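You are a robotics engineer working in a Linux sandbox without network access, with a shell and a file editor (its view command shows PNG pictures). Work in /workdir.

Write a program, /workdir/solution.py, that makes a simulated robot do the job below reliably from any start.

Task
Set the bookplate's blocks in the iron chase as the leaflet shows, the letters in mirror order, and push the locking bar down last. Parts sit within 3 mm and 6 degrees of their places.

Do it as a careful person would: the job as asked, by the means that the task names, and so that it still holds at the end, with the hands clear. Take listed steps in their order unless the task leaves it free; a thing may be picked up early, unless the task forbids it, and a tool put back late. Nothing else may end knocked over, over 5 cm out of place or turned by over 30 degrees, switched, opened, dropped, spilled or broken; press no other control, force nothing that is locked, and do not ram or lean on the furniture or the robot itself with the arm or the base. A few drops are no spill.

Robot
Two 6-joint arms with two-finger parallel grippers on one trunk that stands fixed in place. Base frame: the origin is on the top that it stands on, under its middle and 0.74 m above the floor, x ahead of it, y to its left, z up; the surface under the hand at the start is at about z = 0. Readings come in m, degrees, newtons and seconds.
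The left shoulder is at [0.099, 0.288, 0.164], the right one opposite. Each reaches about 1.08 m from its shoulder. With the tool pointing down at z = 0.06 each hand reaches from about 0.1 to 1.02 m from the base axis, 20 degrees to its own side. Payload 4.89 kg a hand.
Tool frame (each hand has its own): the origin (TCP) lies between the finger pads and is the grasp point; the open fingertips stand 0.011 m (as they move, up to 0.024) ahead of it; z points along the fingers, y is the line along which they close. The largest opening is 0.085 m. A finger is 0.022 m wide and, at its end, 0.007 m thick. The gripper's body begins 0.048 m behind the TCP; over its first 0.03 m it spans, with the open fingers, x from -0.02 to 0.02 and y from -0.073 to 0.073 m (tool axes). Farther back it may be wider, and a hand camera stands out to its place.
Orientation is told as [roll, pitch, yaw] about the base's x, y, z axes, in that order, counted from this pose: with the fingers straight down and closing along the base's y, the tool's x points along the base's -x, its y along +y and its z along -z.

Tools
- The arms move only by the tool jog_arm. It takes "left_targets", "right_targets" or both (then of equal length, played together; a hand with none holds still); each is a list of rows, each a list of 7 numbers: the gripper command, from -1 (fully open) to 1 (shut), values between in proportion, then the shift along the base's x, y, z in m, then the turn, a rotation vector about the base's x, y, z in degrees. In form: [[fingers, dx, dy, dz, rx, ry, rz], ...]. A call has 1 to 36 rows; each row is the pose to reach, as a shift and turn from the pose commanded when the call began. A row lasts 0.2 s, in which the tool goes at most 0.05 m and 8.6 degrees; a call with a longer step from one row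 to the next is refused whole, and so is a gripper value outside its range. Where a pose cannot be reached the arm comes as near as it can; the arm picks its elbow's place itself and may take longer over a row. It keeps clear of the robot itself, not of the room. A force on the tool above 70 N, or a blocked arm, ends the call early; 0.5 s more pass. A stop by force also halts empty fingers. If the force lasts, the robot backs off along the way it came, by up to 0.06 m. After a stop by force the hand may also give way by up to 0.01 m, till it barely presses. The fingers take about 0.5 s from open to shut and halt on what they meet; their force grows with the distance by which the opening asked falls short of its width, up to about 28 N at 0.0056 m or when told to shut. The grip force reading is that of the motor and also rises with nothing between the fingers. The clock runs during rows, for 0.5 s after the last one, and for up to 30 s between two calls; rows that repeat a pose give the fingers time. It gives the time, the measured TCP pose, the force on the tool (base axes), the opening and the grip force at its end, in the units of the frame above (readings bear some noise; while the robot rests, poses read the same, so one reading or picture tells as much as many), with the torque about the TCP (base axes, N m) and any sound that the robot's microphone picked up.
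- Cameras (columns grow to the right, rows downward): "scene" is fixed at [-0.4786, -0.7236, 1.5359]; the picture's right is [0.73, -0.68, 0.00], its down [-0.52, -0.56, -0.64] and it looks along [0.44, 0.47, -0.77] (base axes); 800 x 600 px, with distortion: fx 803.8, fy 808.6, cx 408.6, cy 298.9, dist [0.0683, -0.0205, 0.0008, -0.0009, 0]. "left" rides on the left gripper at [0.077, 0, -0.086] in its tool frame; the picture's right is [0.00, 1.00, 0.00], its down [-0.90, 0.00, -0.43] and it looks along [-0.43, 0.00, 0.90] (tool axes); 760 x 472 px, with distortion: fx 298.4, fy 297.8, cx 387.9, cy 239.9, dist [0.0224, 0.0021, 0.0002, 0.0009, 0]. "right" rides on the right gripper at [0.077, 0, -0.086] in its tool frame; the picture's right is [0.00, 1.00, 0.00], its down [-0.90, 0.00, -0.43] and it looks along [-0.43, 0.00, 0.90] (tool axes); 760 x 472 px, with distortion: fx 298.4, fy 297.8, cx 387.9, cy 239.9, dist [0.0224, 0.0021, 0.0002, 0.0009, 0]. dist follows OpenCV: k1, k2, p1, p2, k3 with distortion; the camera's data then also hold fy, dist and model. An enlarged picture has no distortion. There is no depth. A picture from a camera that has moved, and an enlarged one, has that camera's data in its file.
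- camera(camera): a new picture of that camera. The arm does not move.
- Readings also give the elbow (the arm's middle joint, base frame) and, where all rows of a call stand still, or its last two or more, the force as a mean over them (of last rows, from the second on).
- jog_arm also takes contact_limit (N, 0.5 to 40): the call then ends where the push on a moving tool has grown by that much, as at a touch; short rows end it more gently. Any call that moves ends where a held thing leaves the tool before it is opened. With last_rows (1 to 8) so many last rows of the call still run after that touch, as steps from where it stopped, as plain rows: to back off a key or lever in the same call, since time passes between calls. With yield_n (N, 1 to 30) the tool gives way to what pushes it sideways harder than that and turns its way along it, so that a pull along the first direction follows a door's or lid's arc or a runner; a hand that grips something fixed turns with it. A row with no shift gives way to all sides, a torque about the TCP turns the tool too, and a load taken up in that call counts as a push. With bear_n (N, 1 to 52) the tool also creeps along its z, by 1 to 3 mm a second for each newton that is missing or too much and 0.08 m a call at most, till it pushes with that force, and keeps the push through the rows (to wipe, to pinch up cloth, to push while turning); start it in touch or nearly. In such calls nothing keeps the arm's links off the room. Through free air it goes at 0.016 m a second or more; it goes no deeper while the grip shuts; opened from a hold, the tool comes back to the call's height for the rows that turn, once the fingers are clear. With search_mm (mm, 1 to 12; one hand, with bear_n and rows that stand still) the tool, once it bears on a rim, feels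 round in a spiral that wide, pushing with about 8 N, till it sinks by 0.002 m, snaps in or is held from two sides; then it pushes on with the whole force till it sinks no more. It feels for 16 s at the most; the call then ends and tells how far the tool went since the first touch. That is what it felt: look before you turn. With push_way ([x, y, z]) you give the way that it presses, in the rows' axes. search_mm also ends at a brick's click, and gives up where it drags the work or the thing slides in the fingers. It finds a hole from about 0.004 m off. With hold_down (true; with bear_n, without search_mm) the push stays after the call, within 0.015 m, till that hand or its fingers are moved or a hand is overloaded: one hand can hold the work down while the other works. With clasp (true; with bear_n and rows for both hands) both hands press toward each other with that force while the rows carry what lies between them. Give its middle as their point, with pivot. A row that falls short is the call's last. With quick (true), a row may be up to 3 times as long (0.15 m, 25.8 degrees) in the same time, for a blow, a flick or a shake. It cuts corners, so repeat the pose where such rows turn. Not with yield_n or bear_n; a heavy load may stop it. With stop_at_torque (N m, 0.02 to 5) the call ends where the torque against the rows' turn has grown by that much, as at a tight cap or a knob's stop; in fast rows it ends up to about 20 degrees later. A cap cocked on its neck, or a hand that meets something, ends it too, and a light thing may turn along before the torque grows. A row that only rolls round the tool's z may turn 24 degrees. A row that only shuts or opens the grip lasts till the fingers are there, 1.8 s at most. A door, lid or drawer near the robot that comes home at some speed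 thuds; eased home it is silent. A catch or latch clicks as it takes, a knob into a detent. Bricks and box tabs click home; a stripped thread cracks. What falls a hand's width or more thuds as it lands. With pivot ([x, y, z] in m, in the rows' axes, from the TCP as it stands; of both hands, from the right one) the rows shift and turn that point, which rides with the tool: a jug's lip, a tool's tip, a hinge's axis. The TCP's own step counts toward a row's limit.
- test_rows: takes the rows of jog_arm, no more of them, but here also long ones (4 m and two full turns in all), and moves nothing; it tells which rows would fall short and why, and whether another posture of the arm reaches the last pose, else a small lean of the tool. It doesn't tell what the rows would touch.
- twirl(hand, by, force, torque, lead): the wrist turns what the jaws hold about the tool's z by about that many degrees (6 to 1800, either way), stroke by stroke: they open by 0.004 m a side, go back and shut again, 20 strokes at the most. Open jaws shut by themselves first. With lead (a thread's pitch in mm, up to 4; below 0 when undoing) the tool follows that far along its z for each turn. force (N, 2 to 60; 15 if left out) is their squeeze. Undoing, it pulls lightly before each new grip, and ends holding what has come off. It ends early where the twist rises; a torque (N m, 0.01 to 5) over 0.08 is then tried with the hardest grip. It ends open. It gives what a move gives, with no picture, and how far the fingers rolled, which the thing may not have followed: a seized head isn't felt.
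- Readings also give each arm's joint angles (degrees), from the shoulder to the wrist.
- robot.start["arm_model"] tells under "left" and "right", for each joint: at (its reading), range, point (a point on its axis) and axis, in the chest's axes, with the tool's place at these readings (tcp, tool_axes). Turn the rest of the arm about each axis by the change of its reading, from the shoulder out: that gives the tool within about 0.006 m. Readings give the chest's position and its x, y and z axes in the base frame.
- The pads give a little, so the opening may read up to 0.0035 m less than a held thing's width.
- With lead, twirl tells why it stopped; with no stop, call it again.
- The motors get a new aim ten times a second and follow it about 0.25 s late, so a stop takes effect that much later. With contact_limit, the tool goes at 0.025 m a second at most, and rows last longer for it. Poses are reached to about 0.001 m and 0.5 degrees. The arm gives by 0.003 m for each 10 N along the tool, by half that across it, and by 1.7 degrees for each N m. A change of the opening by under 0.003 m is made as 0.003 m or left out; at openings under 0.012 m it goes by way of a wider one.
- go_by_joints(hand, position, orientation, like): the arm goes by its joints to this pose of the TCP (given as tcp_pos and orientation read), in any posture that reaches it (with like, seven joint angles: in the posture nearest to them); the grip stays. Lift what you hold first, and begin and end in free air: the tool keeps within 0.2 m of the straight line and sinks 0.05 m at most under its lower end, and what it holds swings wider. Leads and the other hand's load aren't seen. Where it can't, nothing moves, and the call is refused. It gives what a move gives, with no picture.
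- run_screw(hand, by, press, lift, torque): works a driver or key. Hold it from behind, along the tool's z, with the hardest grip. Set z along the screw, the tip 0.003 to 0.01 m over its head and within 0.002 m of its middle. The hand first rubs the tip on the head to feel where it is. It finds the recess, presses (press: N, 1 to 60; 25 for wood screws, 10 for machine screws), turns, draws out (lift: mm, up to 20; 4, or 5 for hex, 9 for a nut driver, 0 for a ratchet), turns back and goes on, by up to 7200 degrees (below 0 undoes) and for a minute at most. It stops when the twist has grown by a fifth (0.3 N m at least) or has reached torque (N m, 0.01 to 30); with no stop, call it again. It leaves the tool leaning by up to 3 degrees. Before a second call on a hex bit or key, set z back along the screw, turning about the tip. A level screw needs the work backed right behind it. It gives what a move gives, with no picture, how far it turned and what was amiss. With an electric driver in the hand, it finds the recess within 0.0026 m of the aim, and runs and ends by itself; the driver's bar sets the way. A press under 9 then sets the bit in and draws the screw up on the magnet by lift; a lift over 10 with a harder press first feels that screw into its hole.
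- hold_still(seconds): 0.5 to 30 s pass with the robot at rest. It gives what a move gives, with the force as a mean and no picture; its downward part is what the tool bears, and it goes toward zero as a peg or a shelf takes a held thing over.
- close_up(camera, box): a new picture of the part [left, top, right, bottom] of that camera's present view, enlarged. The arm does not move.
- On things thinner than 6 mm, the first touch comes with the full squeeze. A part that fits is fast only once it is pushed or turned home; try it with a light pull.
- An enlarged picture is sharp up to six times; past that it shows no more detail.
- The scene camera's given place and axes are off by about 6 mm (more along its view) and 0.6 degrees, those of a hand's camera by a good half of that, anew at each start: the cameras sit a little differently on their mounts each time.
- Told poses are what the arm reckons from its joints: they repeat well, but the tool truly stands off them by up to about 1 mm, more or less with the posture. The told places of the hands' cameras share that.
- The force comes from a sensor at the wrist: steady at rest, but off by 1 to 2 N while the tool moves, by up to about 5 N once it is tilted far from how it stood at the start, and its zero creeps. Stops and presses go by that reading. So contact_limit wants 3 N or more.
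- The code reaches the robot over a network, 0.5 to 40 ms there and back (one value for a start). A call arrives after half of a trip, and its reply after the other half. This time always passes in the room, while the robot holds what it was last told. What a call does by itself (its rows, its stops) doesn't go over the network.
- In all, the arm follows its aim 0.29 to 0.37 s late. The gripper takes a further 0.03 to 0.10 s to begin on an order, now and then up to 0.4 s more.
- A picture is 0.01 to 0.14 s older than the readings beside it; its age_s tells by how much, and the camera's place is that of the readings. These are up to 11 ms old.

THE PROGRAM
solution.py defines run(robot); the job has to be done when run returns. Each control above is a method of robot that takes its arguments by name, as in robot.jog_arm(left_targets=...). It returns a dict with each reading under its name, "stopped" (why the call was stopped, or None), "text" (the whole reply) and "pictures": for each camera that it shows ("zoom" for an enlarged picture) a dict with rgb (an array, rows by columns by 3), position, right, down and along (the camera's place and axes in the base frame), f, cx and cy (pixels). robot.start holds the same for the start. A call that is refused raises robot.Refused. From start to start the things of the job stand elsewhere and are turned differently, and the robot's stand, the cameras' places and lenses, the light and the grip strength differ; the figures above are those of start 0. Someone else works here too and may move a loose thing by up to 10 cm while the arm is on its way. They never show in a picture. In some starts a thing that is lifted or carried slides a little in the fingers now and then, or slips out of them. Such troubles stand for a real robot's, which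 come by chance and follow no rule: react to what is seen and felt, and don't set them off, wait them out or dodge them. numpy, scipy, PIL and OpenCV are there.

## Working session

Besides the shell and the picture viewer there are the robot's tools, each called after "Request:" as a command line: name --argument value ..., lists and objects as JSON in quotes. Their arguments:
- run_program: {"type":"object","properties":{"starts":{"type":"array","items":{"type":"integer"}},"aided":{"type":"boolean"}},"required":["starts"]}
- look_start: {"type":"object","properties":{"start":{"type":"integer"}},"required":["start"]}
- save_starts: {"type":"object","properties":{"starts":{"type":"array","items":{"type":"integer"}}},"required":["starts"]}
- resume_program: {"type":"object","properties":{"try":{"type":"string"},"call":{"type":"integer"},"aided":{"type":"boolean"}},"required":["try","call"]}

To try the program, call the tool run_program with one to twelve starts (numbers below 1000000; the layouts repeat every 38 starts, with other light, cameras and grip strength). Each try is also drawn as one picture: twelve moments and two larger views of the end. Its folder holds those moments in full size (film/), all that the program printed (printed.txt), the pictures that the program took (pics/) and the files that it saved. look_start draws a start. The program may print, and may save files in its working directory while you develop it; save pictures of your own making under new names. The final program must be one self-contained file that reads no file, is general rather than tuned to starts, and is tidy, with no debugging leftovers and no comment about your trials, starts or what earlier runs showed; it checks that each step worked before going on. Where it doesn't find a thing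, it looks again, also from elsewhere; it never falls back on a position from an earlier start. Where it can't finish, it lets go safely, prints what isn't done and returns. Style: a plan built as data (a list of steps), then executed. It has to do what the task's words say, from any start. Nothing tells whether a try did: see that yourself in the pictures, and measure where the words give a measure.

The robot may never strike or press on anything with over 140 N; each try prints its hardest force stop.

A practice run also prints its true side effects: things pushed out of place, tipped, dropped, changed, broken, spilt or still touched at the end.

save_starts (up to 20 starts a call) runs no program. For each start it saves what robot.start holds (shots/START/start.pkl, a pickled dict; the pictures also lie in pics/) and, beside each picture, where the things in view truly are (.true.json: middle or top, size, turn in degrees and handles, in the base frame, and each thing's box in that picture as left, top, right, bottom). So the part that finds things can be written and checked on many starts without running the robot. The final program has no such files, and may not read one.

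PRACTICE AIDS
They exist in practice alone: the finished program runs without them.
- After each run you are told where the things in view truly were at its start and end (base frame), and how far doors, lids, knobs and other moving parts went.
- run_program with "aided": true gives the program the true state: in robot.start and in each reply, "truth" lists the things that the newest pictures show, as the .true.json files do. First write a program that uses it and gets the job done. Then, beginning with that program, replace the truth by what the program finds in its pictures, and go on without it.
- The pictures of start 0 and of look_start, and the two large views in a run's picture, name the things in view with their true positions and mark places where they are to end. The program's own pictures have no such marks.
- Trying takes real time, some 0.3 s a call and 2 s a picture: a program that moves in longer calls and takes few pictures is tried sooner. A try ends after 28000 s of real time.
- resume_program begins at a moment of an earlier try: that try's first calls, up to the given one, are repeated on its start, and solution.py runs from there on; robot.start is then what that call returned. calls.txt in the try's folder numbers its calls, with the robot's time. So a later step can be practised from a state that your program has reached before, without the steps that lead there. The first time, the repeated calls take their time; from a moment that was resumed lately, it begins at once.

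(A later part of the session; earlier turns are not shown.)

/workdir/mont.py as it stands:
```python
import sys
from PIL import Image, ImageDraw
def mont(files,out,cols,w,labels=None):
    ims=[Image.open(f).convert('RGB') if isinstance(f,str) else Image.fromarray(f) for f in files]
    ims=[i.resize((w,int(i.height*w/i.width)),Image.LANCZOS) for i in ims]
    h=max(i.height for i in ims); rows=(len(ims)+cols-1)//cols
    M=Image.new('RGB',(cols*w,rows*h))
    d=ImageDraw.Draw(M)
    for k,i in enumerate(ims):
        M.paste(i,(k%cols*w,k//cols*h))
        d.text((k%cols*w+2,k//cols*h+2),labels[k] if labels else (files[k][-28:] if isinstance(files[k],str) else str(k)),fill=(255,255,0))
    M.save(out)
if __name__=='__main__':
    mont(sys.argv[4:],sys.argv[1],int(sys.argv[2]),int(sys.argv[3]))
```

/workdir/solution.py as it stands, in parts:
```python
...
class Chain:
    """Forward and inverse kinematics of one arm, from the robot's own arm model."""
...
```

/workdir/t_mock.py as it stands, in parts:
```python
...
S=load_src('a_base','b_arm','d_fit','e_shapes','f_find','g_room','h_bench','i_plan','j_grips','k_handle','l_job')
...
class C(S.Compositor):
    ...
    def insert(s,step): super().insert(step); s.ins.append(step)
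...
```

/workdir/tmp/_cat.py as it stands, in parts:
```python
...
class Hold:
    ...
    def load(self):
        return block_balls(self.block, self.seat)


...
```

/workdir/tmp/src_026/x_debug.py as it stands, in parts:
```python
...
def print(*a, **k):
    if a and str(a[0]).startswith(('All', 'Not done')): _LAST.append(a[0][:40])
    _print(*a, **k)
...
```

Request:
run_program --starts '[114,115,117,118,119,120,124,127,128,129,130,131]'

```text
start 114: the program ran to its end; ended at 1055 s after 680 calls; force stops 0; side effects: none; picture: runs/027_start114/film.png
truly, at the start (base frame, m): iron chase middle [0.266, 0.028, 0.009], turned -76.0 degrees; letter e block middle [0.47, 0.225, 0.01], turned -4.0 degrees; letter x block middle [0.4, 0.209, 0.02], turned 18.0 degrees; blank space block middle [0.154, 0.251, 0.01], turned -26.0 degrees; letter l block middle [0.206, 0.291, 0.02], turned 170.0 degrees; letter i block middle [0.409, 0.273, 0.02], turned -77.0 degrees; letter b block middle [0.27, 0.152, 0.01], turned -81.0 degrees; letter r block middle [0.432, 0.369, 0.02], turned -114.0 degrees; letter i block middle [0.243, 0.342, 0.02], turned 121.0 degrees; letter s block middle [0.326, 0.254, 0.02], turned 35.0 degrees; fern block middle [0.426, -0.202, 0.02], turned -84.0 degrees; flower block middle [0.417, -0.112, 0.02], turned 79.0 degrees; flower block middle [0.429, -0.313, 0.017], turned -67.0 degrees; spacing strip middle [0.273, -0.226, 0.015], turned 83.0 degrees; locking bar middle [0.145, -0.205, 0.025], turned 17.0 degrees; bookplate leaflet middle [0.598, 0.05, 0.133], turned -95.0 degrees
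truly, at the end (base frame, m): iron chase middle [0.266, 0.028, 0.009], turned -76.0 degrees; letter e block middle [0.262, -0.045, 0.018], turned -76.0 degrees; letter x block middle [0.257, -0.024, 0.018], turned -76.0 degrees; blank space block middle [0.252, -0.006, 0.016], turned -76.0 degrees; letter l block middle [0.248, 0.009, 0.018], turned -76.0 degrees; letter i block middle [0.231, 0.076, 0.018], turned -76.0 degrees; letter b block middle [0.241, 0.039, 0.018], turned -76.0 degrees; letter r block middle [0.235, 0.059, 0.018], turned -76.0 degrees; letter i block middle [0.245, 0.023, 0.018], turned 104.0 degrees; letter s block middle [0.228, 0.089, 0.018], turned -76.0 degrees; fern block middle [0.3, 0.036, 0.018], turned -76.0 degrees; flower block middle [0.314, -0.016, 0.018], turned 104.0 degrees; flower block middle [0.286, 0.089, 0.018], turned -76.0 degrees; spacing strip middle [0.268, 0.028, 0.013], turned 104.0 degrees; locking bar middle [0.218, 0.016, 0.026], turned 105.0 degrees
All blocks are set and the bar is locked.

start 115: the program ran to its end; ended at 1077 s after 705 calls; force stops 0; side effects: none; picture: runs/027_start115/film.png
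truly, at the start (base frame, m): iron chase middle [0.295, -0.055, 0.009], turned -99.0 degrees; letter e block middle [0.346, 0.226, 0.02], turned 101.0 degrees; letter x block middle [0.36, 0.275, 0.02], turned -179.0 degrees; blank space block middle [0.127, 0.102, 0.01], turned 155.0 degrees; letter l block middle [0.144, 0.271, 0.012], turned -153.0 degrees; letter i block middle [0.464, 0.194, 0.006], turned 16.0 degrees; letter b block middle [0.424, 0.153, 0.02], turned -130.0 degrees; letter r block middle [0.287, 0.088, 0.02], turned -165.0 degrees; letter i block middle [0.265, 0.299, 0.006], turned -171.0 degrees; letter s block middle [0.443, 0.301, 0.008], turned -117.0 degrees; fern block middle [0.347, -0.3, 0.02], turned -85.0 degrees; flower block middle [0.367, -0.216, 0.02], turned 166.0 degrees; flower block middle [0.393, -0.411, 0.018], turned -133.0 degrees; spacing strip middle [0.28, -0.3, 0.015], turned -92.0 degrees; locking bar middle [0.178, -0.295, 0.02], turned 90.0 degrees; bookplate leaflet middle [0.592, -0.108, 0.133], turned -88.0 degrees
truly, at the end (base frame, m): iron chase middle [0.295, -0.056, 0.009], turned -99.0 degrees; letter e block middle [0.262, -0.121, 0.018], turned -99.0 degrees; letter x block middle [0.265, -0.1, 0.018], turned -99.0 degrees; blank space block middle [0.268, -0.081, 0.016], turned 81.0 degrees; letter l block middle [0.271, -0.066, 0.018], turned -99.0 degrees; letter i block middle [0.282, 0.002, 0.018], turned -99.0 degrees; letter b block middle [0.276, -0.036, 0.018], turned -99.0 degrees; letter r block middle [0.279, -0.015, 0.018], turned -99.0 degrees; letter i block middle [0.273, -0.052, 0.018], turned 81.0 degrees; letter s block middle [0.285, 0.016, 0.018], turned -99.0 degrees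; fern block middle [0.329, -0.062, 0.018], turned -99.0 degrees; flower block middle [0.338, -0.008, 0.018], turned -99.0 degrees; flower block middle [0.321, -0.115, 0.018], turned -99.0 degrees; spacing strip middle [0.297, -0.056, 0.013], turned -99.0 degrees; locking bar middle [0.246, -0.048, 0.026], turned 81.0 degrees
All blocks are set and the bar is locked.

start 117: the program ran to its end; ended at 1381 s after 836 calls; force stops 0; side effects: none; picture: runs/027_start117/film.png
truly, at the start (base frame, m): iron chase middle [0.359, 0.052, 0.009], turned -8.0 degrees; letter e block middle [0.343, 0.19, 0.02], turned -166.0 degrees; letter x block middle [0.455, 0.348, 0.017], turned 153.0 degrees; blank space block middle [0.26, 0.273, 0.018], turned 72.0 degrees; letter l block middle [0.2, 0.399, 0.012], turned -29.0 degrees; letter i block middle [0.288, 0.183, 0.02], turned -108.0 degrees; letter b block middle [0.422, 0.249, 0.02], turned -176.0 degrees; letter r block middle [0.256, 0.36, 0.02], turned -68.0 degrees; letter i block middle [0.14, 0.329, 0.012], turned -14.0 degrees; letter s block middle [0.396, 0.193, 0.02], turned 57.0 degrees; fern block middle [0.213, -0.092, 0.019], turned -105.0 degrees; flower block middle [0.339, -0.109, 0.02], turned 149.0 degrees; flower block middle [0.438, -0.275, 0.02], turned 79.0 degrees; spacing strip middle [0.273, -0.196, 0.015], turned -94.0 degrees; locking bar middle [0.156, -0.237, 0.01], turned -98.0 degrees; bookplate leaflet middle [0.6, 0.087, 0.133], turned -87.0 degrees
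truly, at the end (base frame, m): iron chase middle [0.359, 0.052, 0.009], turned -8.0 degrees; letter e block middle [0.425, 0.021, 0.018], turned -8.0 degrees; letter x block middle [0.404, 0.024, 0.018], turned -8.0 degrees; blank space block middle [0.386, 0.026, 0.016], turned -8.0 degrees; letter l block middle [0.371, 0.028, 0.018], turned -8.0 degrees; letter i block middle [0.356, 0.03, 0.018], turned 172.0 degrees; letter b block middle [0.34, 0.032, 0.018], turned -8.0 degrees; letter r block middle [0.319, 0.035, 0.018], turned -8.0 degrees; letter i block middle [0.302, 0.037, 0.018], turned -8.0 degrees; letter s block middle [0.288, 0.039, 0.018], turned -8.0 degrees; fern block middle [0.365, 0.086, 0.018], turned -8.0 degrees; flower block middle [0.418, 0.079, 0.018], turned 172.0 degrees; flower block middle [0.311, 0.094, 0.018], turned 172.0 degrees; spacing strip middle [0.36, 0.054, 0.013], turned -8.0 degrees; locking bar middle [0.353, 0.003, 0.026], turned 172.0 degrees
Trying again: stopped in row 4 (right hand): the held thing left the tool; the commanded pose is now the measured one
Trying again: stopped in row 2 (left hand): the held thing left the tool; the commanded pose is now the measured one
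Trying again: the I block no longer lies where it did
All blocks are set and the bar is locked.

start 118: the program ran to its end; ended at 1261 s after 760 calls; force stops 0; side effects: none; picture: runs/027_start118/film.png
truly, at the start (base frame, m): iron chase middle [0.272, 0.041, 0.009], turned 18.0 degrees; letter e block middle [0.382, 0.207, 0.02], turned -174.0 degrees; letter x block middle [0.375, 0.374, 0.02], turned -176.0 degrees; letter l block middle [0.221, 0.344, 0.02], turned -47.0 degrees; letter i block middle [0.475, 0.19, 0.006], turned -156.0 degrees; letter b block middle [0.452, 0.27, 0.018], turned 44.0 degrees; letter r block middle [0.292, 0.351, 0.02], turned 24.0 degrees; letter s block middle [0.425, 0.335, 0.02], turned -103.0 degrees; fern block middle [0.357, -0.278, 0.02], turned -91.0 degrees; flower block middle [0.372, -0.13, 0.02], turned -47.0 degrees; flower block middle [0.478, -0.294, 0.018], turned -166.0 degrees; spacing strip middle [0.279, -0.217, 0.015], turned -87.0 degrees; locking bar middle [0.182, -0.29, 0.026], turned -178.0 degrees; bookplate leaflet middle [0.615, 0.01, 0.133], turned -88.0 degrees; block board middle [0.333, -0.212, 0.004], turned -85.0 degrees; type board middle [0.325, 0.28, 0.004], turned -90.0 degrees
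truly, at the end (base frame, m): iron chase middle [0.272, 0.042, 0.009], turned 18.0 degrees; letter e block middle [0.345, 0.043, 0.018], turned 18.0 degrees; letter x block middle [0.325, 0.036, 0.018], turned 18.0 degrees; blank space block middle [0.307, 0.03, 0.016], turned -162.0 degrees; letter l block middle [0.293, 0.025, 0.018], turned 18.0 degrees; letter i block middle [0.227, 0.003, 0.018], turned 18.0 degrees; letter b block middle [0.263, 0.015, 0.018], turned 18.0 degrees; letter r block middle [0.243, 0.009, 0.018], turned 18.0 degrees; letter i block middle [0.279, 0.021, 0.018], turned -162.0 degrees; letter s block middle [0.214, -0.001, 0.018], turned 18.0 degrees; fern block middle [0.262, 0.075, 0.018], turned 18.0 degrees; flower block middle [0.313, 0.092, 0.018], turned 18.0 degrees; flower block middle [0.21, 0.058, 0.018], turned -162.0 degrees; spacing strip middle [0.272, 0.044, 0.013], turned 18.0 degrees; locking bar middle [0.288, -0.005, 0.026], turned -162.0 degrees
Trying again: stopped in row 3 (left hand): the held thing left the tool; the commanded pose is now the measured one
The I block is not in its place.
Trying again: the B block no longer lies where it did
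All blocks are set and the bar is locked.

start 119: the program ran to its end; ended at 1030 s after 620 calls; force stops 0; side effects: none; picture: runs/027_start119/film.png
truly, at the start (base frame, m): iron chase middle [0.319, 0.048, 0.009], turned 6.0 degrees; letter e block middle [0.338, 0.299, 0.02], turned 96.0 degrees; letter x block middle [0.423, 0.296, 0.02], turned 114.0 degrees; blank space block middle [0.209, 0.249, 0.018], turned 162.0 degrees; letter l block middle [0.221, 0.401, 0.015], turned 163.0 degrees; letter i block middle [0.382, 0.247, 0.02], turned -62.0 degrees; letter b block middle [0.456, 0.349, 0.017], turned 95.0 degrees; letter r block middle [0.325, 0.342, 0.02], turned -99.0 degrees; letter i block middle [0.252, 0.336, 0.02], turned -124.0 degrees; letter s block middle [0.325, 0.218, 0.02], turned -95.0 degrees; fern block middle [0.333, -0.198, 0.02], turned -70.0 degrees; flower block middle [0.422, -0.149, 0.02], turned 130.0 degrees; flower block middle [0.352, -0.293, 0.02], turned 123.0 degrees; spacing strip middle [0.269, -0.215, 0.015], turned -77.0 degrees; locking bar middle [0.157, -0.28, 0.025], turned -20.0 degrees; bookplate leaflet middle [0.597, 0.095, 0.133], turned -89.0 degrees
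truly, at the end (base frame, m): iron chase middle [0.32, 0.048, 0.009], turned 6.0 degrees; letter e block middle [0.391, 0.034, 0.018], turned 6.0 degrees; letter x block middle [0.37, 0.031, 0.018], turned 6.0 degrees; blank space block middle [0.352, 0.029, 0.016], turned -174.0 degrees; letter l block middle [0.336, 0.027, 0.018], turned 6.0 degrees; letter i block middle [0.267, 0.02, 0.018], turned -174.0 degrees; letter b block middle [0.305, 0.024, 0.018], turned 6.0 degrees; letter r block middle [0.284, 0.022, 0.018], turned 6.0 degrees; letter i block middle [0.322, 0.026, 0.018], turned -174.0 degrees; letter s block middle [0.253, 0.018, 0.018], turned 6.0 degrees; fern block middle [0.316, 0.083, 0.018], turned 6.0 degrees; flower block middle [0.262, 0.076, 0.018], turned -174.0 degrees; flower block middle [0.37, 0.089, 0.018], turned -174.0 degrees; spacing strip middle [0.319, 0.05, 0.013], turned 6.0 degrees; locking bar middle [0.325, -0.002, 0.026], turned 6.0 degrees
Trying again: the L block no longer lies where it did
All blocks are set and the bar is locked.

start 120: the program ran to its end; ended at 975 s after 623 calls; force stops 0; side effects: none; picture: runs/027_start120/film.png
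truly, at the start (base frame, m): iron chase middle [0.287, 0.023, 0.009], turned -99.0 degrees; letter e block middle [0.384, 0.295, 0.02], turned -172.0 degrees; letter x block middle [0.404, 0.377, 0.02], turned 58.0 degrees; blank space block middle [0.249, 0.181, 0.018], turned 42.0 degrees; letter l block middle [0.195, 0.36, 0.017], turned -137.0 degrees; letter i block middle [0.44, 0.186, 0.02], turned -13.0 degrees; letter b block middle [0.474, 0.246, 0.01], turned -157.0 degrees; letter r block middle [0.303, 0.173, 0.018], turned -143.0 degrees; letter i block middle [0.212, 0.277, 0.02], turned 121.0 degrees; letter s block middle [0.336, 0.34, 0.02], turned 128.0 degrees; fern block middle [0.353, -0.143, 0.02], turned 107.0 degrees; flower block middle [0.398, -0.266, 0.02], turned -103.0 degrees; flower block middle [0.477, -0.261, 0.018], turned -106.0 degrees; spacing strip middle [0.283, -0.202, 0.015], turned -93.0 degrees; locking bar middle [0.164, -0.272, 0.025], turned 44.0 degrees; bookplate leaflet middle [0.6, 0.014, 0.133], turned -91.0 degrees
truly, at the end (base frame, m): iron chase middle [0.287, 0.023, 0.009], turned -99.0 degrees; letter e block middle [0.255, -0.043, 0.018], turned -99.0 degrees; letter x block middle [0.258, -0.022, 0.018], turned -99.0 degrees; blank space block middle [0.261, -0.003, 0.016], turned 81.0 degrees; letter l block middle [0.263, 0.012, 0.018], turned -99.0 degrees; letter i block middle [0.265, 0.027, 0.018], turned -99.0 degrees; letter b block middle [0.268, 0.043, 0.018], turned -99.0 degrees; letter r block middle [0.271, 0.064, 0.018], turned -99.0 degrees; letter i block middle [0.274, 0.08, 0.018], turned 81.0 degrees; letter s block middle [0.276, 0.094, 0.018], turned -99.0 degrees; fern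 block middle [0.322, 0.017, 0.018], turned -99.0 degrees; flower block middle [0.313, -0.036, 0.018], turned -99.0 degrees; flower block middle [0.33, 0.071, 0.018], turned -99.0 degrees; spacing strip middle [0.289, 0.022, 0.013], turned -99.0 degrees; locking bar middle [0.239, 0.03, 0.027], turned 81.0 degrees
All blocks are set and the bar is locked.

start 124: the program ran to its end; ended at 1231 s after 750 calls; force stops 0; side effects: none; picture: runs/027_start124/film.png
truly, at the start (base frame, m): iron chase middle [0.266, 0.038, 0.009], turned -87.0 degrees; letter e block middle [0.433, 0.238, 0.02], turned 47.0 degrees; letter x block middle [0.432, 0.368, 0.02], turned 126.0 degrees; blank space block middle [0.165, 0.256, 0.01], turned -131.0 degrees; letter l block middle [0.249, 0.318, 0.02], turned -107.0 degrees; letter i block middle [0.456, 0.316, 0.016], turned -89.0 degrees; letter b block middle [0.383, 0.182, 0.02], turned -53.0 degrees; letter r block middle [0.312, 0.231, 0.02], turned -155.0 degrees; letter s block middle [0.298, 0.172, 0.017], turned 159.0 degrees; fern block middle [0.347, -0.25, 0.02], turned 57.0 degrees; flower block middle [0.364, -0.132, 0.02], turned 178.0 degrees; flower block middle [0.453, -0.168, 0.02], turned 155.0 degrees; spacing strip middle [0.28, -0.2, 0.015], turned -92.0 degrees; locking bar middle [0.178, -0.28, 0.026], turned 41.0 degrees; bookplate leaflet middle [0.606, 0.04, 0.133], turned -91.0 degrees; block board middle [0.335, -0.2, 0.004], turned -90.0 degrees
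truly, at the end (base frame, m): iron chase middle [0.267, 0.038, 0.009], turned -87.0 degrees; letter e block middle [0.248, -0.032, 0.018], turned -87.0 degrees; letter x block middle [0.246, -0.011, 0.018], turned -87.0 degrees; blank space block middle [0.245, 0.007, 0.016], turned -87.0 degrees; letter l block middle [0.244, 0.023, 0.018], turned -87.0 degrees; letter i block middle [0.244, 0.038, 0.018], turned -87.0 degrees; letter b block middle [0.243, 0.054, 0.018], turned -87.0 degrees; letter r block middle [0.242, 0.075, 0.018], turned -87.0 degrees; letter i block middle [0.144, 0.376, 0.012], turned 62.0 degrees; letter s block middle [0.298, 0.172, 0.017], turned 159.0 degrees; fern block middle [0.301, 0.039, 0.018], turned -87.0 degrees; flower block middle [0.298, 0.093, 0.018], turned -87.0 degrees; flower block middle [0.304, -0.014, 0.018], turned 93.0 degrees; spacing strip middle [0.268, 0.038, 0.013], turned -87.0 degrees; locking bar middle [0.178, -0.28, 0.026], turned 41.0 degrees
Trying again: the strip block no longer lies where it did
Trying again: stopped in row 3 (left hand): the held thing left the tool; the commanded pose is now the measured one
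Trying again: stopped in row 18 (left hand): the arm was blocked (arm near the robot's body); the commanded pose is now the measured one
Trying again: stopped in row 13 (left hand): the arm was blocked (arm near the robot's body); the commanded pose is now the measured one
Trying again: stopped in row 13 (left hand): the arm was blocked (arm near the robot's body); the commanded pose is now the measured one
Trying again: stopped in row 22 (right hand): the arm was blocked (arm near the robot's body); the commanded pose is now the measured one
Trying again: stopped in row 21 (left hand): the arm was blocked (arm near the robot's body); the commanded pose is now the measured one
Trying again: stopped in row 13 (left hand): the arm was blocked (arm near the robot's body); the commanded pose is now the measured one
Trying again: stopped in row 13 (left hand): the arm was blocked (arm near the robot's body); the commanded pose is now the measured one
Stopped: the attempts to slide I are used up
Not done: slide I, drop S, fit bar, press bar

start 127: the program ran to its end; ended at 1492 s after 925 calls; force stops 0; side effects: none; picture: runs/027_start127/film.png
truly, at the start (base frame, m): iron chase middle [0.289, 0.036, 0.009], turned 170.0 degrees; letter e block middle [0.349, 0.276, 0.02], turned -131.0 degrees; letter x block middle [0.262, 0.189, 0.02], turned -51.0 degrees; blank space block middle [0.132, 0.238, 0.01], turned 55.0 degrees; letter l block middle [0.242, 0.361, 0.02], turned 38.0 degrees; letter i block middle [0.328, 0.218, 0.02], turned -24.0 degrees; letter b block middle [0.309, 0.333, 0.02], turned -48.0 degrees; letter r block middle [0.285, 0.276, 0.02], turned 18.0 degrees; letter i block middle [0.161, 0.393, 0.012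], turned -155.0 degrees; letter s block middle [0.41, 0.32, 0.02], turned 79.0 degrees; fern block middle [0.338, -0.143, 0.02], turned -37.0 degrees; flower block middle [0.421, -0.124, 0.02], turned -92.0 degrees; flower block middle [0.426, -0.291, 0.017], turned 73.0 degrees; spacing strip middle [0.274, -0.186, 0.015], turned -90.0 degrees; locking bar middle [0.159, -0.263, 0.02], turned -60.0 degrees; bookplate leaflet middle [0.617, -0.048, 0.133], turned -92.0 degrees
truly, at the end (base frame, m): iron chase middle [0.289, 0.036, 0.009], turned 170.0 degrees; letter e block middle [0.224, 0.071, 0.018], turned 170.0 degrees; letter x block middle [0.245, 0.067, 0.018], turned 170.0 degrees; blank space block middle [0.263, 0.064, 0.016], turned -10.0 degrees; letter l block middle [0.279, 0.061, 0.018], turned 170.0 degrees; letter i block middle [0.293, 0.058, 0.018], turned -11.0 degrees; letter b block middle [0.309, 0.055, 0.018], turned 169.0 degrees; letter r block middle [0.33, 0.051, 0.018], turned 169.0 degrees; letter i block middle [0.161, 0.393, 0.012], turned -155.0 degrees; letter s block middle [0.41, 0.32, 0.02], turned 79.0 degrees; fern block middle [0.282, 0.002, 0.018], turned 170.0 degrees; flower block middle [0.335, -0.007, 0.018], turned -10.0 degrees; flower block middle [0.229, 0.012, 0.018], turned 170.0 degrees; spacing strip middle [0.288, 0.035, 0.013], turned -10.0 degrees; locking bar middle [0.159, -0.263, 0.02], turned -60.0 degrees
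Trying again: stopped in row 7 (right hand): the held thing left the tool; the commanded pose is now the measured one
Trying again: something is in the way of the fern block
Trying again: stopped in row 3 (right hand): the held thing left the tool; the commanded pose is now the measured one
Trying again: the fingers missed the I block
Trying again: stopped in row 16 (left hand): the arm was blocked (arm near the robot's body); the commanded pose is now the measured one
Trying again: stopped in row 3 (left hand): the arm was blocked (arm near the robot's body); the commanded pose is now the measured one
Trying again: the fingers missed the I block
Trying again: the fingers missed the I block
Trying again: the fingers missed the I block
Trying again: the fingers missed the I block
Stopped: the attempts to slide I are used up
Not done: slide I, drop S, fit bar, press bar

start 128: the program ran to its end; ended at 1108 s after 695 calls; force stops 0; side effects: none; picture: runs/027_start128/film.png
truly, at the start (base frame, m): iron chase middle [0.346, 0.024, 0.009], turned -12.0 degrees; letter e block middle [0.273, 0.32, 0.02], turned 51.0 degrees; letter x block middle [0.384, 0.363, 0.02], turned -77.0 degrees; blank space block middle [0.216, 0.263, 0.018], turned -19.0 degrees; letter l block middle [0.207, 0.393, 0.017], turned -160.0 degrees; letter i block middle [0.329, 0.176, 0.018], turned -159.0 degrees; letter b block middle [0.431, 0.193, 0.02], turned 33.0 degrees; letter r block middle [0.398, 0.306, 0.02], turned 84.0 degrees; letter i block middle [0.222, 0.33, 0.02], turned 71.0 degrees; letter s block middle [0.443, 0.363, 0.02], turned 24.0 degrees; fern block middle [0.404, -0.309, 0.018], turned -9.0 degrees; flower block middle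 [0.338, -0.122, 0.02], turned -69.0 degrees; flower block middle [0.424, -0.137, 0.02], turned 140.0 degrees; locking bar middle [0.164, -0.275, 0.026], turned -5.0 degrees; bookplate leaflet middle [0.607, -0.042, 0.133], turned -92.0 degrees; block board middle [0.325, -0.205, 0.004], turned -88.0 degrees
truly, at the end (base frame, m): iron chase middle [0.347, 0.025, 0.009], turned -12.0 degrees; letter e block middle [0.41, -0.011, 0.018], turned -12.0 degrees; letter x block middle [0.389, -0.007, 0.018], turned -12.0 degrees; blank space block middle [0.371, -0.003, 0.016], turned -12.0 degrees; letter l block middle [0.356, 0.0, 0.018], turned -12.0 degrees; letter i block middle [0.342, 0.003, 0.018], turned 168.0 degrees; letter b block middle [0.326, 0.006, 0.018], turned -12.0 degrees; letter r block middle [0.305, 0.011, 0.018], turned -12.0 degrees; letter i block middle [0.288, 0.014, 0.018], turned -12.0 degrees; letter s block middle [0.274, 0.017, 0.018], turned -12.0 degrees; fern block middle [0.354, 0.059, 0.018], turned -12.0 degrees; flower block middle [0.407, 0.048, 0.018], turned -12.0 degrees; flower block middle [0.301, 0.07, 0.018], turned 168.0 degrees; spacing strip middle [0.347, 0.026, 0.013], turned -12.0 degrees; locking bar middle [0.336, -0.025, 0.026], turned -12.0 degrees
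Trying again: stopped in row 2 (left hand): the held thing left the tool; the commanded pose is now the measured one
Trying again: stopped in row 3 (left hand): the held thing left the tool; the commanded pose is now the measured one
All blocks are set and the bar is locked.

start 129: the program ran to its end; ended at 1106 s after 671 calls; force stops 0; side effects: none; picture: runs/027_start129/film.png
truly, at the start (base frame, m): iron chase middle [0.21, 0.003, 0.009], turned 174.0 degrees; letter e block middle [0.305, 0.111, 0.01], turned 32.0 degrees; letter x block middle [0.354, 0.304, 0.02], turned -94.0 degrees; blank space block middle [0.11, 0.141, 0.01], turned -107.0 degrees; letter l block middle [0.198, 0.228, 0.02], turned -123.0 degrees; letter i block middle [0.37, 0.197, 0.02], turned -122.0 degrees; letter b block middle [0.258, 0.354, 0.01], turned 85.0 degrees; letter r block middle [0.261, 0.295, 0.02], turned 89.0 degrees; letter i block middle [0.101, 0.313, 0.012], turned 56.0 degrees; letter s block middle [0.375, 0.258, 0.02], turned 112.0 degrees; fern block middle [0.294, -0.17, 0.02], turned 116.0 degrees; flower block middle [0.403, -0.276, 0.02], turned -87.0 degrees; spacing strip middle [0.22, -0.241, 0.015], turned -94.0 degrees; locking bar middle [0.09, -0.297, 0.025], turned -18.0 degrees; bookplate leaflet middle [0.554, 0.037, 0.133], turned -90.0 degrees; type board middle [0.283, 0.238, 0.004], turned -87.0 degrees
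truly, at the end (base frame, m): iron chase middle [0.209, 0.003, 0.009], turned 174.0 degrees; letter e block middle [0.143, 0.032, 0.018], turned 174.0 degrees; letter x block middle [0.164, 0.03, 0.018], turned 174.0 degrees; blank space block middle [0.182, 0.028, 0.016], turned 174.0 degrees; letter l block middle [0.198, 0.026, 0.018], turned 174.0 degrees; letter i block middle [0.212, 0.025, 0.018], turned 174.0 degrees; letter b block middle [0.228, 0.023, 0.018], turned 174.0 degrees; letter r block middle [0.25, 0.021, 0.018], turned 174.0 degrees; letter i block middle [0.266, 0.02, 0.018], turned -6.0 degrees; letter s block middle [0.28, 0.018, 0.018], turned 174.0 degrees; fern block middle [0.206, -0.032, 0.018], turned 174.0 degrees; flower block middle [0.152, -0.026, 0.018], turned -6.0 degrees; flower block middle [0.26, -0.037, 0.018], turned 174.0 degrees; spacing strip middle [0.209, 0.001, 0.013], turned -6.0 degrees; locking bar middle [0.214, 0.052, 0.026], turned -6.0 degrees
All blocks are set and the bar is locked.

start 130: the program ran to its end; ended at 1297 s after 794 calls; force stops 0; side effects: none; picture: runs/027_start130/film.png
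truly, at the start (base frame, m): iron chase middle [0.365, 0.027, 0.009], turned -174.0 degrees; letter e block middle [0.434, 0.182, 0.02], turned -70.0 degrees; letter x block middle [0.433, 0.408, 0.012], turned 58.0 degrees; blank space block middle [0.136, 0.193, 0.01], turned 56.0 degrees; letter l block middle [0.146, 0.288, 0.012], turned 87.0 degrees; letter i block middle [0.372, 0.191, 0.02], turned -18.0 degrees; letter b block middle [0.42, 0.232, 0.02], turned 72.0 degrees; letter r block middle [0.411, 0.332, 0.02], turned -1.0 degrees; letter i block middle [0.251, 0.28, 0.02], turned -88.0 degrees; letter s block middle [0.309, 0.28, 0.02], turned -173.0 degrees; fern block middle [0.347, -0.2, 0.02], turned -85.0 degrees; flower block middle [0.396, -0.111, 0.02], turned 49.0 degrees; flower block middle [0.474, -0.239, 0.018], turned -27.0 degrees; spacing strip middle [0.28, -0.2, 0.015], turned -92.0 degrees; bookplate leaflet middle [0.593, 0.072, 0.133], turned -93.0 degrees; block board middle [0.335, -0.2, 0.004], turned -90.0 degrees
truly, at the end (base frame, m): iron chase middle [0.365, 0.027, 0.009], turned -175.0 degrees; letter e block middle [0.294, 0.042, 0.018], turned -175.0 degrees; letter x block middle [0.315, 0.044, 0.018], turned -175.0 degrees; blank space block middle [0.333, 0.046, 0.016], turned 5.0 degrees; letter l block middle [0.349, 0.048, 0.018], turned -175.0 degrees; letter i block middle [0.364, 0.049, 0.018], turned 5.0 degrees; letter b block middle [0.38, 0.05, 0.018], turned -175.0 degrees; letter r block middle [0.401, 0.052, 0.018], turned -175.0 degrees; letter i block middle [0.418, 0.054, 0.018], turned -175.0 degrees; letter s block middle [0.432, 0.055, 0.018], turned -175.0 degrees; fern block middle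 [0.368, -0.008, 0.018], turned -175.0 degrees; flower block middle [0.314, -0.013, 0.018], turned 5.0 degrees; flower block middle [0.422, -0.003, 0.018], turned 5.0 degrees; spacing strip middle [0.365, 0.025, 0.013], turned 5.0 degrees; locking bar middle [0.36, 0.076, 0.026], turned 5.0 degrees
Trying again: stopped in row 4 (left hand): the held thing left the tool; the commanded pose is now the measured one
Trying again: the E block no longer lies where it did
Trying again: stopped in row 9 (left hand): the held thing left the tool; the commanded pose is now the measured one
All blocks are set and the bar is locked.

start 131: the program ran to its end; ended at 1140 s after 696 calls; force stops 0; side effects: none; picture: runs/027_start131/film.png
truly, at the start (base frame, m): iron chase middle [0.283, 0.049, 0.009], turned -10.0 degrees; letter e block middle [0.353, 0.393, 0.017], turned 38.0 degrees; letter x block middle [0.449, 0.373, 0.02], turned 139.0 degrees; blank space block middle [0.144, 0.239, 0.01], turned -172.0 degrees; letter i block middle [0.284, 0.351, 0.02], turned -157.0 degrees; letter b block middle [0.459, 0.187, 0.017], turned 77.0 degrees; letter r block middle [0.388, 0.313, 0.02], turned 95.0 degrees; letter s block middle [0.411, 0.226, 0.02], turned 11.0 degrees; fern block middle [0.339, -0.149, 0.02], turned 105.0 degrees; flower block middle [0.441, -0.132, 0.02], turned -168.0 degrees; flower block middle [0.471, -0.226, 0.019], turned -114.0 degrees; spacing strip middle [0.296, -0.29, 0.015], turned -71.0 degrees; locking bar middle [0.146, -0.25, 0.024], turned -31.0 degrees; bookplate leaflet middle [0.589, 0.072, 0.133], turned -90.0 degrees; block board middle [0.334, -0.198, 0.004], turned -86.0 degrees
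truly, at the end (base frame, m): iron chase middle [0.283, 0.05, 0.009], turned -10.0 degrees; letter e block middle [0.348, 0.016, 0.018], turned -10.0 degrees; letter x block middle [0.327, 0.02, 0.018], turned -10.0 degrees; blank space block middle [0.309, 0.023, 0.016], turned 170.0 degrees; letter l block middle [0.294, 0.025, 0.018], turned -10.0 degrees; letter i block middle [0.279, 0.028, 0.018], turned 170.0 degrees; letter b block middle [0.263, 0.03, 0.018], turned -10.0 degrees; letter r block middle [0.242, 0.034, 0.018], turned -10.0 degrees; letter i block middle [0.225, 0.037, 0.018], turned -10.0 degrees; letter s block middle [0.211, 0.039, 0.018], turned -10.0 degrees; fern block middle [0.289, 0.084, 0.018], turned -10.0 degrees; flower block middle [0.343, 0.075, 0.018], turned 170.0 degrees; flower block middle [0.236, 0.093, 0.018], turned -10.0 degrees; spacing strip middle [0.284, 0.051, 0.013], turned -10.0 degrees; locking bar middle [0.275, 0.001, 0.026], turned -10.0 degrees
Trying again: the fern block no longer lies where it did
All blocks are set and the bar is locked.
```

```bash
cd /workdir; ls runs/027_start124 runs/027_start124/pics | head -20; wc -l runs/027_start12[47]/calls.txt; sed -n 1,5p runs/027_start124/calls.txt | cut -c1-300; grep -n -i "block" runs/027_start124/calls.txt | cut -c1-200 | head -20
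```

```text
runs/027_start124:
calls.txt
film
film.png
pics
printed.txt
solution.py

runs/027_start124/pics:
000_left.json
000_left.png
000_right.json
000_right.png
000_scene.json
000_scene.png
015_zoom.json
015_zoom.png
018_zoom.json
018_zoom.png
028_zoom.json
  750 runs/027_start124/calls.txt
  925 runs/027_start127/calls.txt
 1675 total
1 2.3 s jog_arm
2 3.3 s jog_arm
3 5.2 s jog_arm
4 6.2 s jog_arm
5 7.2 s jog_arm
```

View /workdir/runs/027_start124/film.png

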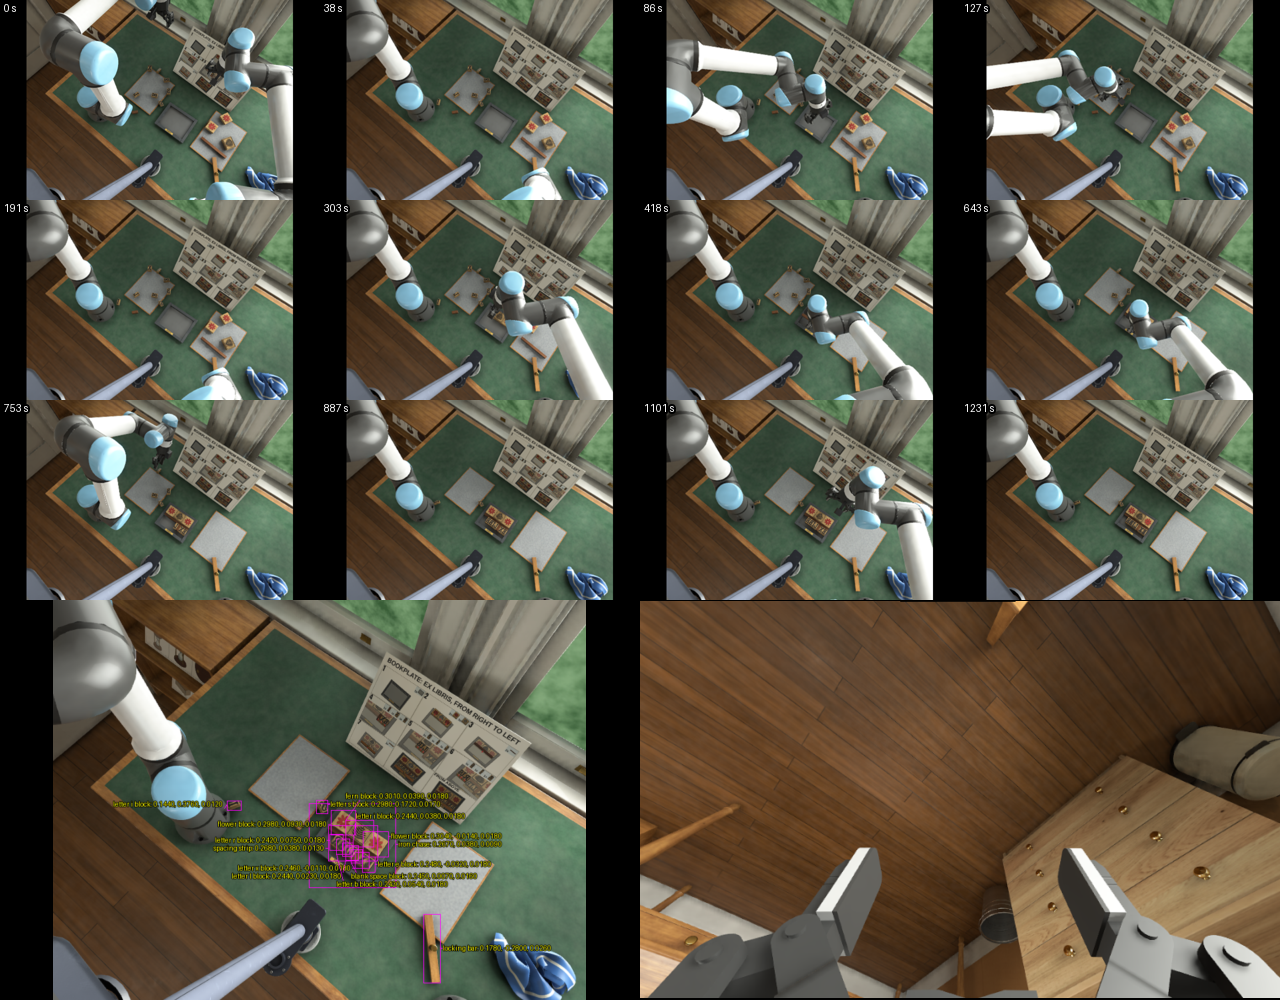

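```bash
cd /workdir && python3 - <<'EOF'
import json,glob,numpy as np
np.set_printoptions(precision=3,suppress=True)
for r,lo in (('027_start124',500),('027_start127',640)):
    calls={int(l.split()[0]):l.strip() for l in open(f'runs/{r}/calls.txt')}
    print(r)
    fs=sorted(glob.glob(f'runs/{r}/pics/*_zoom.json'))
    print(len(fs), fs[-1], json.load(open(fs[-1])).keys())
EOF
sed -n 500,750p runs/027_start124/calls.txt | awk '{printf "%s:%s:%s ", $1,$2,substr($4,1,1)} END{print ""}' | cut -c1-3000; cat t_raw.py
```

```text
027_start124
159 runs/027_start124/pics/805_zoom.json dict_keys(['position', 'right', 'down', 'along', 'f', 'cx', 'cy', 'age_s'])
027_start127
201 runs/027_start127/pics/984_zoom.json dict_keys(['position', 'right', 'down', 'along', 'f', 'cx', 'cy', 'age_s'])
500:798.1:j 501:798.1:t 502:799.2:j 503:801.0:j 504:802.0:j 505:802.1:c 506:802.1:c 507:803.2:j 508:807.0:j 509:812.0:j 510:813.0:j 511:815.8:j 512:816.9:j 513:818.8:j 514:820.2:j 515:821.6:j 516:821.7:t 517:823.7:j 518:823.7:c 519:823.8:t 520:825.4:j 521:825.4:c 522:826.7:t 523:829.8:j 524:829.8:c 525:833.1:j 526:834.5:j 527:835.8:j 528:835.8:t 529:836.9:j 530:839.5:j 531:840.5:j 532:840.5:c 533:840.6:c 534:841.7:j 535:845.5:j 536:850.6:j 537:851.7:j 538:854.8:j 539:855.8:j 540:857.7:j 541:859.2:j 542:860.6:j 543:860.6:t 544:862.7:j 545:862.7:c 546:862.8:t 547:864.4:j 548:864.4:c 549:868.5:t 550:872.4:j 551:873.4:j 552:873.5:t 553:876.3:j 554:876.3:c 555:876.4:t 556:877.8:j 557:877.8:c 558:877.9:t 559:880.1:j 560:886.7:j 561:893.2:j 562:893.2:t 563:895.2:j 564:895.2:c 565:895.3:t 566:896.7:j 567:896.8:c 568:898.5:t 569:900.5:j 570:900.6:c 571:900.6:t 572:902.4:j 573:902.4:c 574:906.0:t 575:910.9:j 576:917.4:j 577:923.8:j 578:923.8:t 579:926.8:j 580:927.8:j 581:927.9:t 582:930.9:j 583:930.9:c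 584:931.0:t 585:933.6:j 586:933.6:c 587:933.7:t 588:935.5:j 589:942.0:j 590:948.4:j 591:948.5:t 592:951.5:j 593:951.5:c 594:951.6:t 595:954.2:j 596:954.2:c 597:956.0:t 598:959.2:j 599:959.2:c 600:959.3:t 601:960.9:j 602:960.9:c 603:964.5:t 604:969.3:j 605:975.9:j 606:982.4:j 607:982.4:t 608:985.4:j 609:986.4:j 610:986.5:t 611:989.3:j 612:989.3:c 613:989.4:t 614:992.4:j 615:992.4:c 616:992.5:t 617:995.7:j 618:1002.2:j 619:1008.6:j 620:1008.7:t 621:1010.1:j 622:1010.1:c 623:1010.2:t 624:1013.2:j 625:1013.2:c 626:1015.0:t 627:1016.8:j 628:1016.8:c 629:1016.9:t 630:1018.5:j 631:1018.5:c 632:1022.0:t 633:1022.1:t 634:1027.0:j 635:1028.0:j 636:1028.1:t 637:1033.3:j 638:1033.4:c 639:1033.4:t 640:1034.8:j 641:1034.8:c 642:1034.9:t 643:1037.1:j 644:1043.7:j 645:1050.4:j 646:1050.4:t 647:1052.5:j 648:1052.5:c 649:1052.5:t 650:1054.0:j 651:1054.0:c 652:1055.6:t 653:1057.3:j 654:1057.3:c 655:1057.3:t 656:1059.1:j 657:1059.2:c 658:1062.7:t 659:1067.2:j 660:1068.2:j 661:1068.3:t 662:1072.9:j 663:1073.0:c 664:1073.0:t 665:1075.7:j 666:1075.7:c 667:1075.7:t 668:1077.5:j 669:1084.0:j 670:1090.5:j 671:1090.5:t 672:1093.5:j 673:1093.5:c 674:1093.6:t 675:1096.2:j 676:1096.2:c 677:1098.0:t 678:1101.2:j 679:1101.3:c 680:1101.3:t 681:1103.0:j 682:1103.0:c 683:1106.5:t 684:1111.3:j 685:1117.9:j 686:1124.4:j 687:1124.4:t 688:1127.4:j 689:1128.4:j 690:1128.5:t 691:1131.3:j 692:1131.3:c 693:1131.4:t 694:1134.4:j 695:1134.4:c 696:1134.5:t 697:1137.7:j 698:1144.2:j 699:1150.6:j 700:1150.7:t 701:1152.1:j 702:1152.1:c 703:1152.2:t 704:1155.2:j 705:1155.2:c 706:1156.8:t 707:1158.7:j 708:1158.7:c 709:1158.7:t 710:1160.4:j 711:1160.4:c 712:1161.2:t 713:1162.8:j 714:1162.8:c 715:1162.9:t 716:1165.1:j 717:1165.2:c 718:1168.0:t 719:1172.2:j 720:1178.7:j 721:1185.1:j 722:1185.2:t 723:1188.1:j 724:1189.1:j 725:1189.2:t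 726:1192.0:j 727:1192.0:c 728:1192.1:t 729:1193.5:j 730:1193.5:c 731:1193.6:t 732:1195.8:j 733:1202.3:j 734:1208.7:j 735:1208.8:t 736:1210.8:j 737:1210.8:c 738:1210.8:t 739:1212.3:
import sys
from rec import *
run=sys.argv[1]; R=load(run); ns=sys.argv[3:]
sel=[]
for a in ns:
    lo,hi=(a.split('-')*2)[:2]
    sel+=[r for r in R if int(lo)<=r['n']<=int(hi)]
cols=int(sys.argv[2])
mont([raw(r) for r in sel],'tmp/m.png',cols,1500//cols,[(r['n'],r['stack'][1:4][-1]) for r in sel])
```

```bash
cd /workdir && cat dev.py truthdb.py | head -60; sed -n 40,100p t_mock.py; python3 - <<'EOF'
import pickle,sys,numpy as np
sys.path.insert(0,'/workdir')
import solution as S
for k in (10,13,48,51):
    st=pickle.load(open(f'/workdir/shots/{k}/start.pkl','rb'))
    print(k,S.Chain(st,'left').base,S.Chain(st,'right').base)
EOF
```

```text
import pickle,glob,sys,numpy as np,cv2
from PIL import Image
from mont import mont
def load_src(*names):
    g={'__name__':'sol'}
    import types; m=types.ModuleType('sol'); sys.modules['sol']=m
    src=''.join(open(f'/workdir/src/{n}.py').read() for n in names)
    open('/workdir/tmp/_cat.py','w').write(src)
    exec(compile(src,'/workdir/tmp/_cat.py','exec'),m.__dict__); return m
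class FA: pass
def dataset(S,path):
    d=pickle.load(open(path,'rb')); arms={}
    for n in('left','right'):
        a=FA(); a.side=n; a.mount_error=S.Pose(); arms[n]=a
    V=[]
    for e in d['log']:
        a=arms[e['side']]; a.pose=S.Pose(*e['tool']); a.gap=e['gap']
        R=e['told'][1]
        v=S.View(dict(rgb=e['rgb'],f=e['f'],cx=e['c'][0],cy=e['c'][1],position=e['told'][0],right=R[:,0],down=R[:,1],along=R[:,2]),a,S.carried(a.pose,S.gripper_balls(a.gap)))
        v.tag=e['tag']; v.target=e['target']; V.append(v)
    return V,d['truth'],arms
SETS=sorted(glob.glob('/workdir/runs/010_*/data.pkl'))
def calibrated(S,path):
    V,T,A=dataset(S,path); m=pickle.load(open('/workdir/tmp/mounts.pkl','rb'))[path]
    for k,a in A.items(): a.mount_error=S.Pose(*m[k])
    return V,T,A
def kind(name):
    if name.startswith('letter'): return name.split()[1].upper()
    return {'fern block':'fern','flower block':'flower','blank space block':'space','spacing strip':'strip','locking bar':'bar'}.get(name)
def draw(S,v,shape,pose,reach=0.001):
    im=v.rgb.astype('uint8').copy(); m=S.match_edges(v,shape,pose,reach)
    if m:
      for p,f,w in zip(v.project(pose(m.points)),m.found,m.weights):
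        cv2.circle(im,tuple(np.int32(p*16)),24,(0,255,255) if w>.2 else (255,0,0),-1,cv2.LINE_AA,4)
    return im
def crop(v,im,p,r):
    c=v.project(p); h=int(r*v.scale(p)); 
    return cv2.getRectSubPix(im,(2*h,2*h),(float(c[0]),float(c[1])))
import json,glob,os,collections,numpy as np
def layout(l):
    seen={}
    for d in glob.glob('/workdir/shots/*'):
        s=int(os.path.basename(d))
        if s%38!=l: continue
        for f in glob.glob(d+'/pics/*.true.json'):
            for t in json.load(open(f))['things']:
                if not any(k[0]==t['name'] and np.linalg.norm(np.array(k[1])-t['centre'])<0.004 for k in seen): seen[(t['name'],tuple(t['centre']))]=t
    return list(seen.values())
if __name__=='__main__':
  for l in range(38):
    T=layout(l); P=[t for t in T if 'board' not in t['name'] and 'leaflet' not in t['name']]
    near=[]
    for t in P:
        for b in ((0.06,0.42),(0.06,-0.42)):
            r=np.hypot(t['centre'][0]-b[0],t['centre'][1]-b[1])
            if r<0.2: near.append((t['name'].replace('letter ','').replace(' block',''),t['centre'][:2],round(r,3),t['yaw'],t['tilt']))
    print(l,len(P),str(near).replace('np.float64',''))
    def inspect(s,spot,radius,fam):
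        s.view_pair(s.use(s.arms_for(spot)[0]),np.r_[spot[:2],0.016],0.1,0,17)
        p=s.last; p.score=1; p.flat=True; s.loose.append(p); return p
    def put_down(s,t): super().put_down(t); s.last=s.loose[-1]
    def pick(s,arm,part,grip,legs): s.robot.width=grip.width; super().pick(arm,part,grip,legs)
    def confirm(s,*a): s.vision and quiet(super().confirm,*a)
    def check_hold(s): s.vision and quiet(super().check_hold)
    def measure_chase(s,v): s.vision and quiet(super().measure_chase,v); return s.chase,1
    def reading(s,step,v):
        s.vision and quiet(super().reading,step,v)
        return None, step in s.ins or step.block not in s.have
    def push_strip(s,arm,step): super().push_strip(arm,step); s.ins.append(step)
    def insert(s,step): super().insert(step); s.ins.append(step)
    def press_bar(s,step):
        s.robot.touch=True
        try: return super().press_bar(step)
        finally: s.robot.touch=False
    def take_bearings(s):
        if s.surveys: raise RuntimeError('survey')
        s.surveys=1; s.use(s.arms[0]); s.proofread(0)
    def bump(s,step,way,back,beyond=6): s.hold.arm.move(s.hold.arm.pose.shifted(-s.chase.R@way*(s.offset(step)@way)*0.001))
    def advance(s,step):
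        try: super().advance(step)
        except S.Trouble: print('  ',' > '.join(f.name for f in traceback.extract_tb(sys.exc_info()[2])),[(a.side,a.pose.p.round(3).tolist(),np.degrees(a.q).round().tolist()) for a in s.arms if a not in s.parked]); raise
def world(c,l,rng):
    T=layout(l)
    for t in T:
        p=np.array(t['centre']); k=kind(t['name'])
        if 'chase' in t['name']: c.chase=S.Pose([*p[:2],0],S.turn(Z,t['yaw']))
        elif 'board' in t['name']:
            h=S.BOARDS[1 if p[1]>0 else -1]; c.boards.append(S.Solid.spanning(S.Pose([*p[:2],0],S.turn(Z,t['yaw']+90)),(-h[0],h[0]),(-h[1],h[1]),(-0.02,0.008)))
        elif 'leaflet' in t['name']:
            R=S.turn(Z,t['yaw']+90); c.leaflet=S.Solid.spanning(S.Pose(np.r_[p[:2],0]-R[:,0]*0.108,R)@S.Pose(R=S.turn(S.Y,-63)),(0,0.3),(-0.215,0.215),(-0.2,0))
    for t in T:
        p=np.array(t['centre']); k=kind(t['name'])
        if not k: continue
        b=S.BLOCKS[k]; R=S.turn(Z,t['yaw'])
        if t['tilt']>60: R=S.turn(Z,rng.uniform(0,360))@(S.turn(S.X,90) if k=='bar' else S.turn(S.Y,rng.choice([90,-90])))
        elif t['tilt']>8 and c.boards:
            bd=min(c.boards,key=lambda bd:bd.distance(p)); loc=bd.pose.inv()(p); i=np.argmax(np.abs(loc[:2])-bd.half[:2]); out=bd.pose.R[:,i]*np.sign(loc[i])
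            R=S.turning(Z,Z+out*np.tan(np.radians(t['tilt'])))@R
        p=p-R[:,2]*(b.top-b.half[2])/2
        part=S.Part(b,S.Pose(p,R),1,1,1,t['tilt']<8); part.pose.p[2]-=min(0,part.corners[:,2].min()); c.loose.append(part)
    return {p.block.name for p in c.loose}
def one(l,seed=0,vision=False):
    st=pickle.load(open(f'shots/{l if l!=36 else 74}/start.pkl','rb')); r=Robot(st); c=r.c=C(r); c.robot=r; c.vision=vision; c.ins=[]
    world(c,l,np.random.default_rng(seed+l)); LOG.clear(); t0=time.time()
    have=[p.block for p in c.loose]; plan=[]
    for s in S.PLAN:
        if s.block in have: have.remove(s.block); plan.append(s)
    c.have=[p.block for p in c.loose]
    if not c.chase: print(l,'no chase'); return
    global LAST; LAST=c
    try: c.carry_out(); c.withdraw()
    except Exception as e: print('  EXC',e if str(e)=='survey' else traceback.format_exc()[-900:])
    print(l,f'{len(c.done)}/{len(plan)} calls {r.n} t {r.t:.0f} cpu {time.time()-t0:.0f}',' ; '.join(x[8:].replace('askew False','').replace('[0. 0. 1.]','') for x in LOG if x.startswith(('restage','draw'))),flush=True)
if __name__=='__main__':
    for l in sys.argv[2:]: one(int(l),int(sys.argv[1].rstrip('v')),sys.argv[1].endswith('v'))
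10 [0.0599 0.42   0.    ] [ 0.0599 -0.42    0.    ]
13 [0.0601 0.42   0.    ] [ 0.0601 -0.42    0.    ]
48 [0.0599 0.4201 0.    ] [ 0.0599 -0.4199  0.    ]
51 [0.0599 0.42   0.    ] [ 0.0599 -0.42    0.    ]
```

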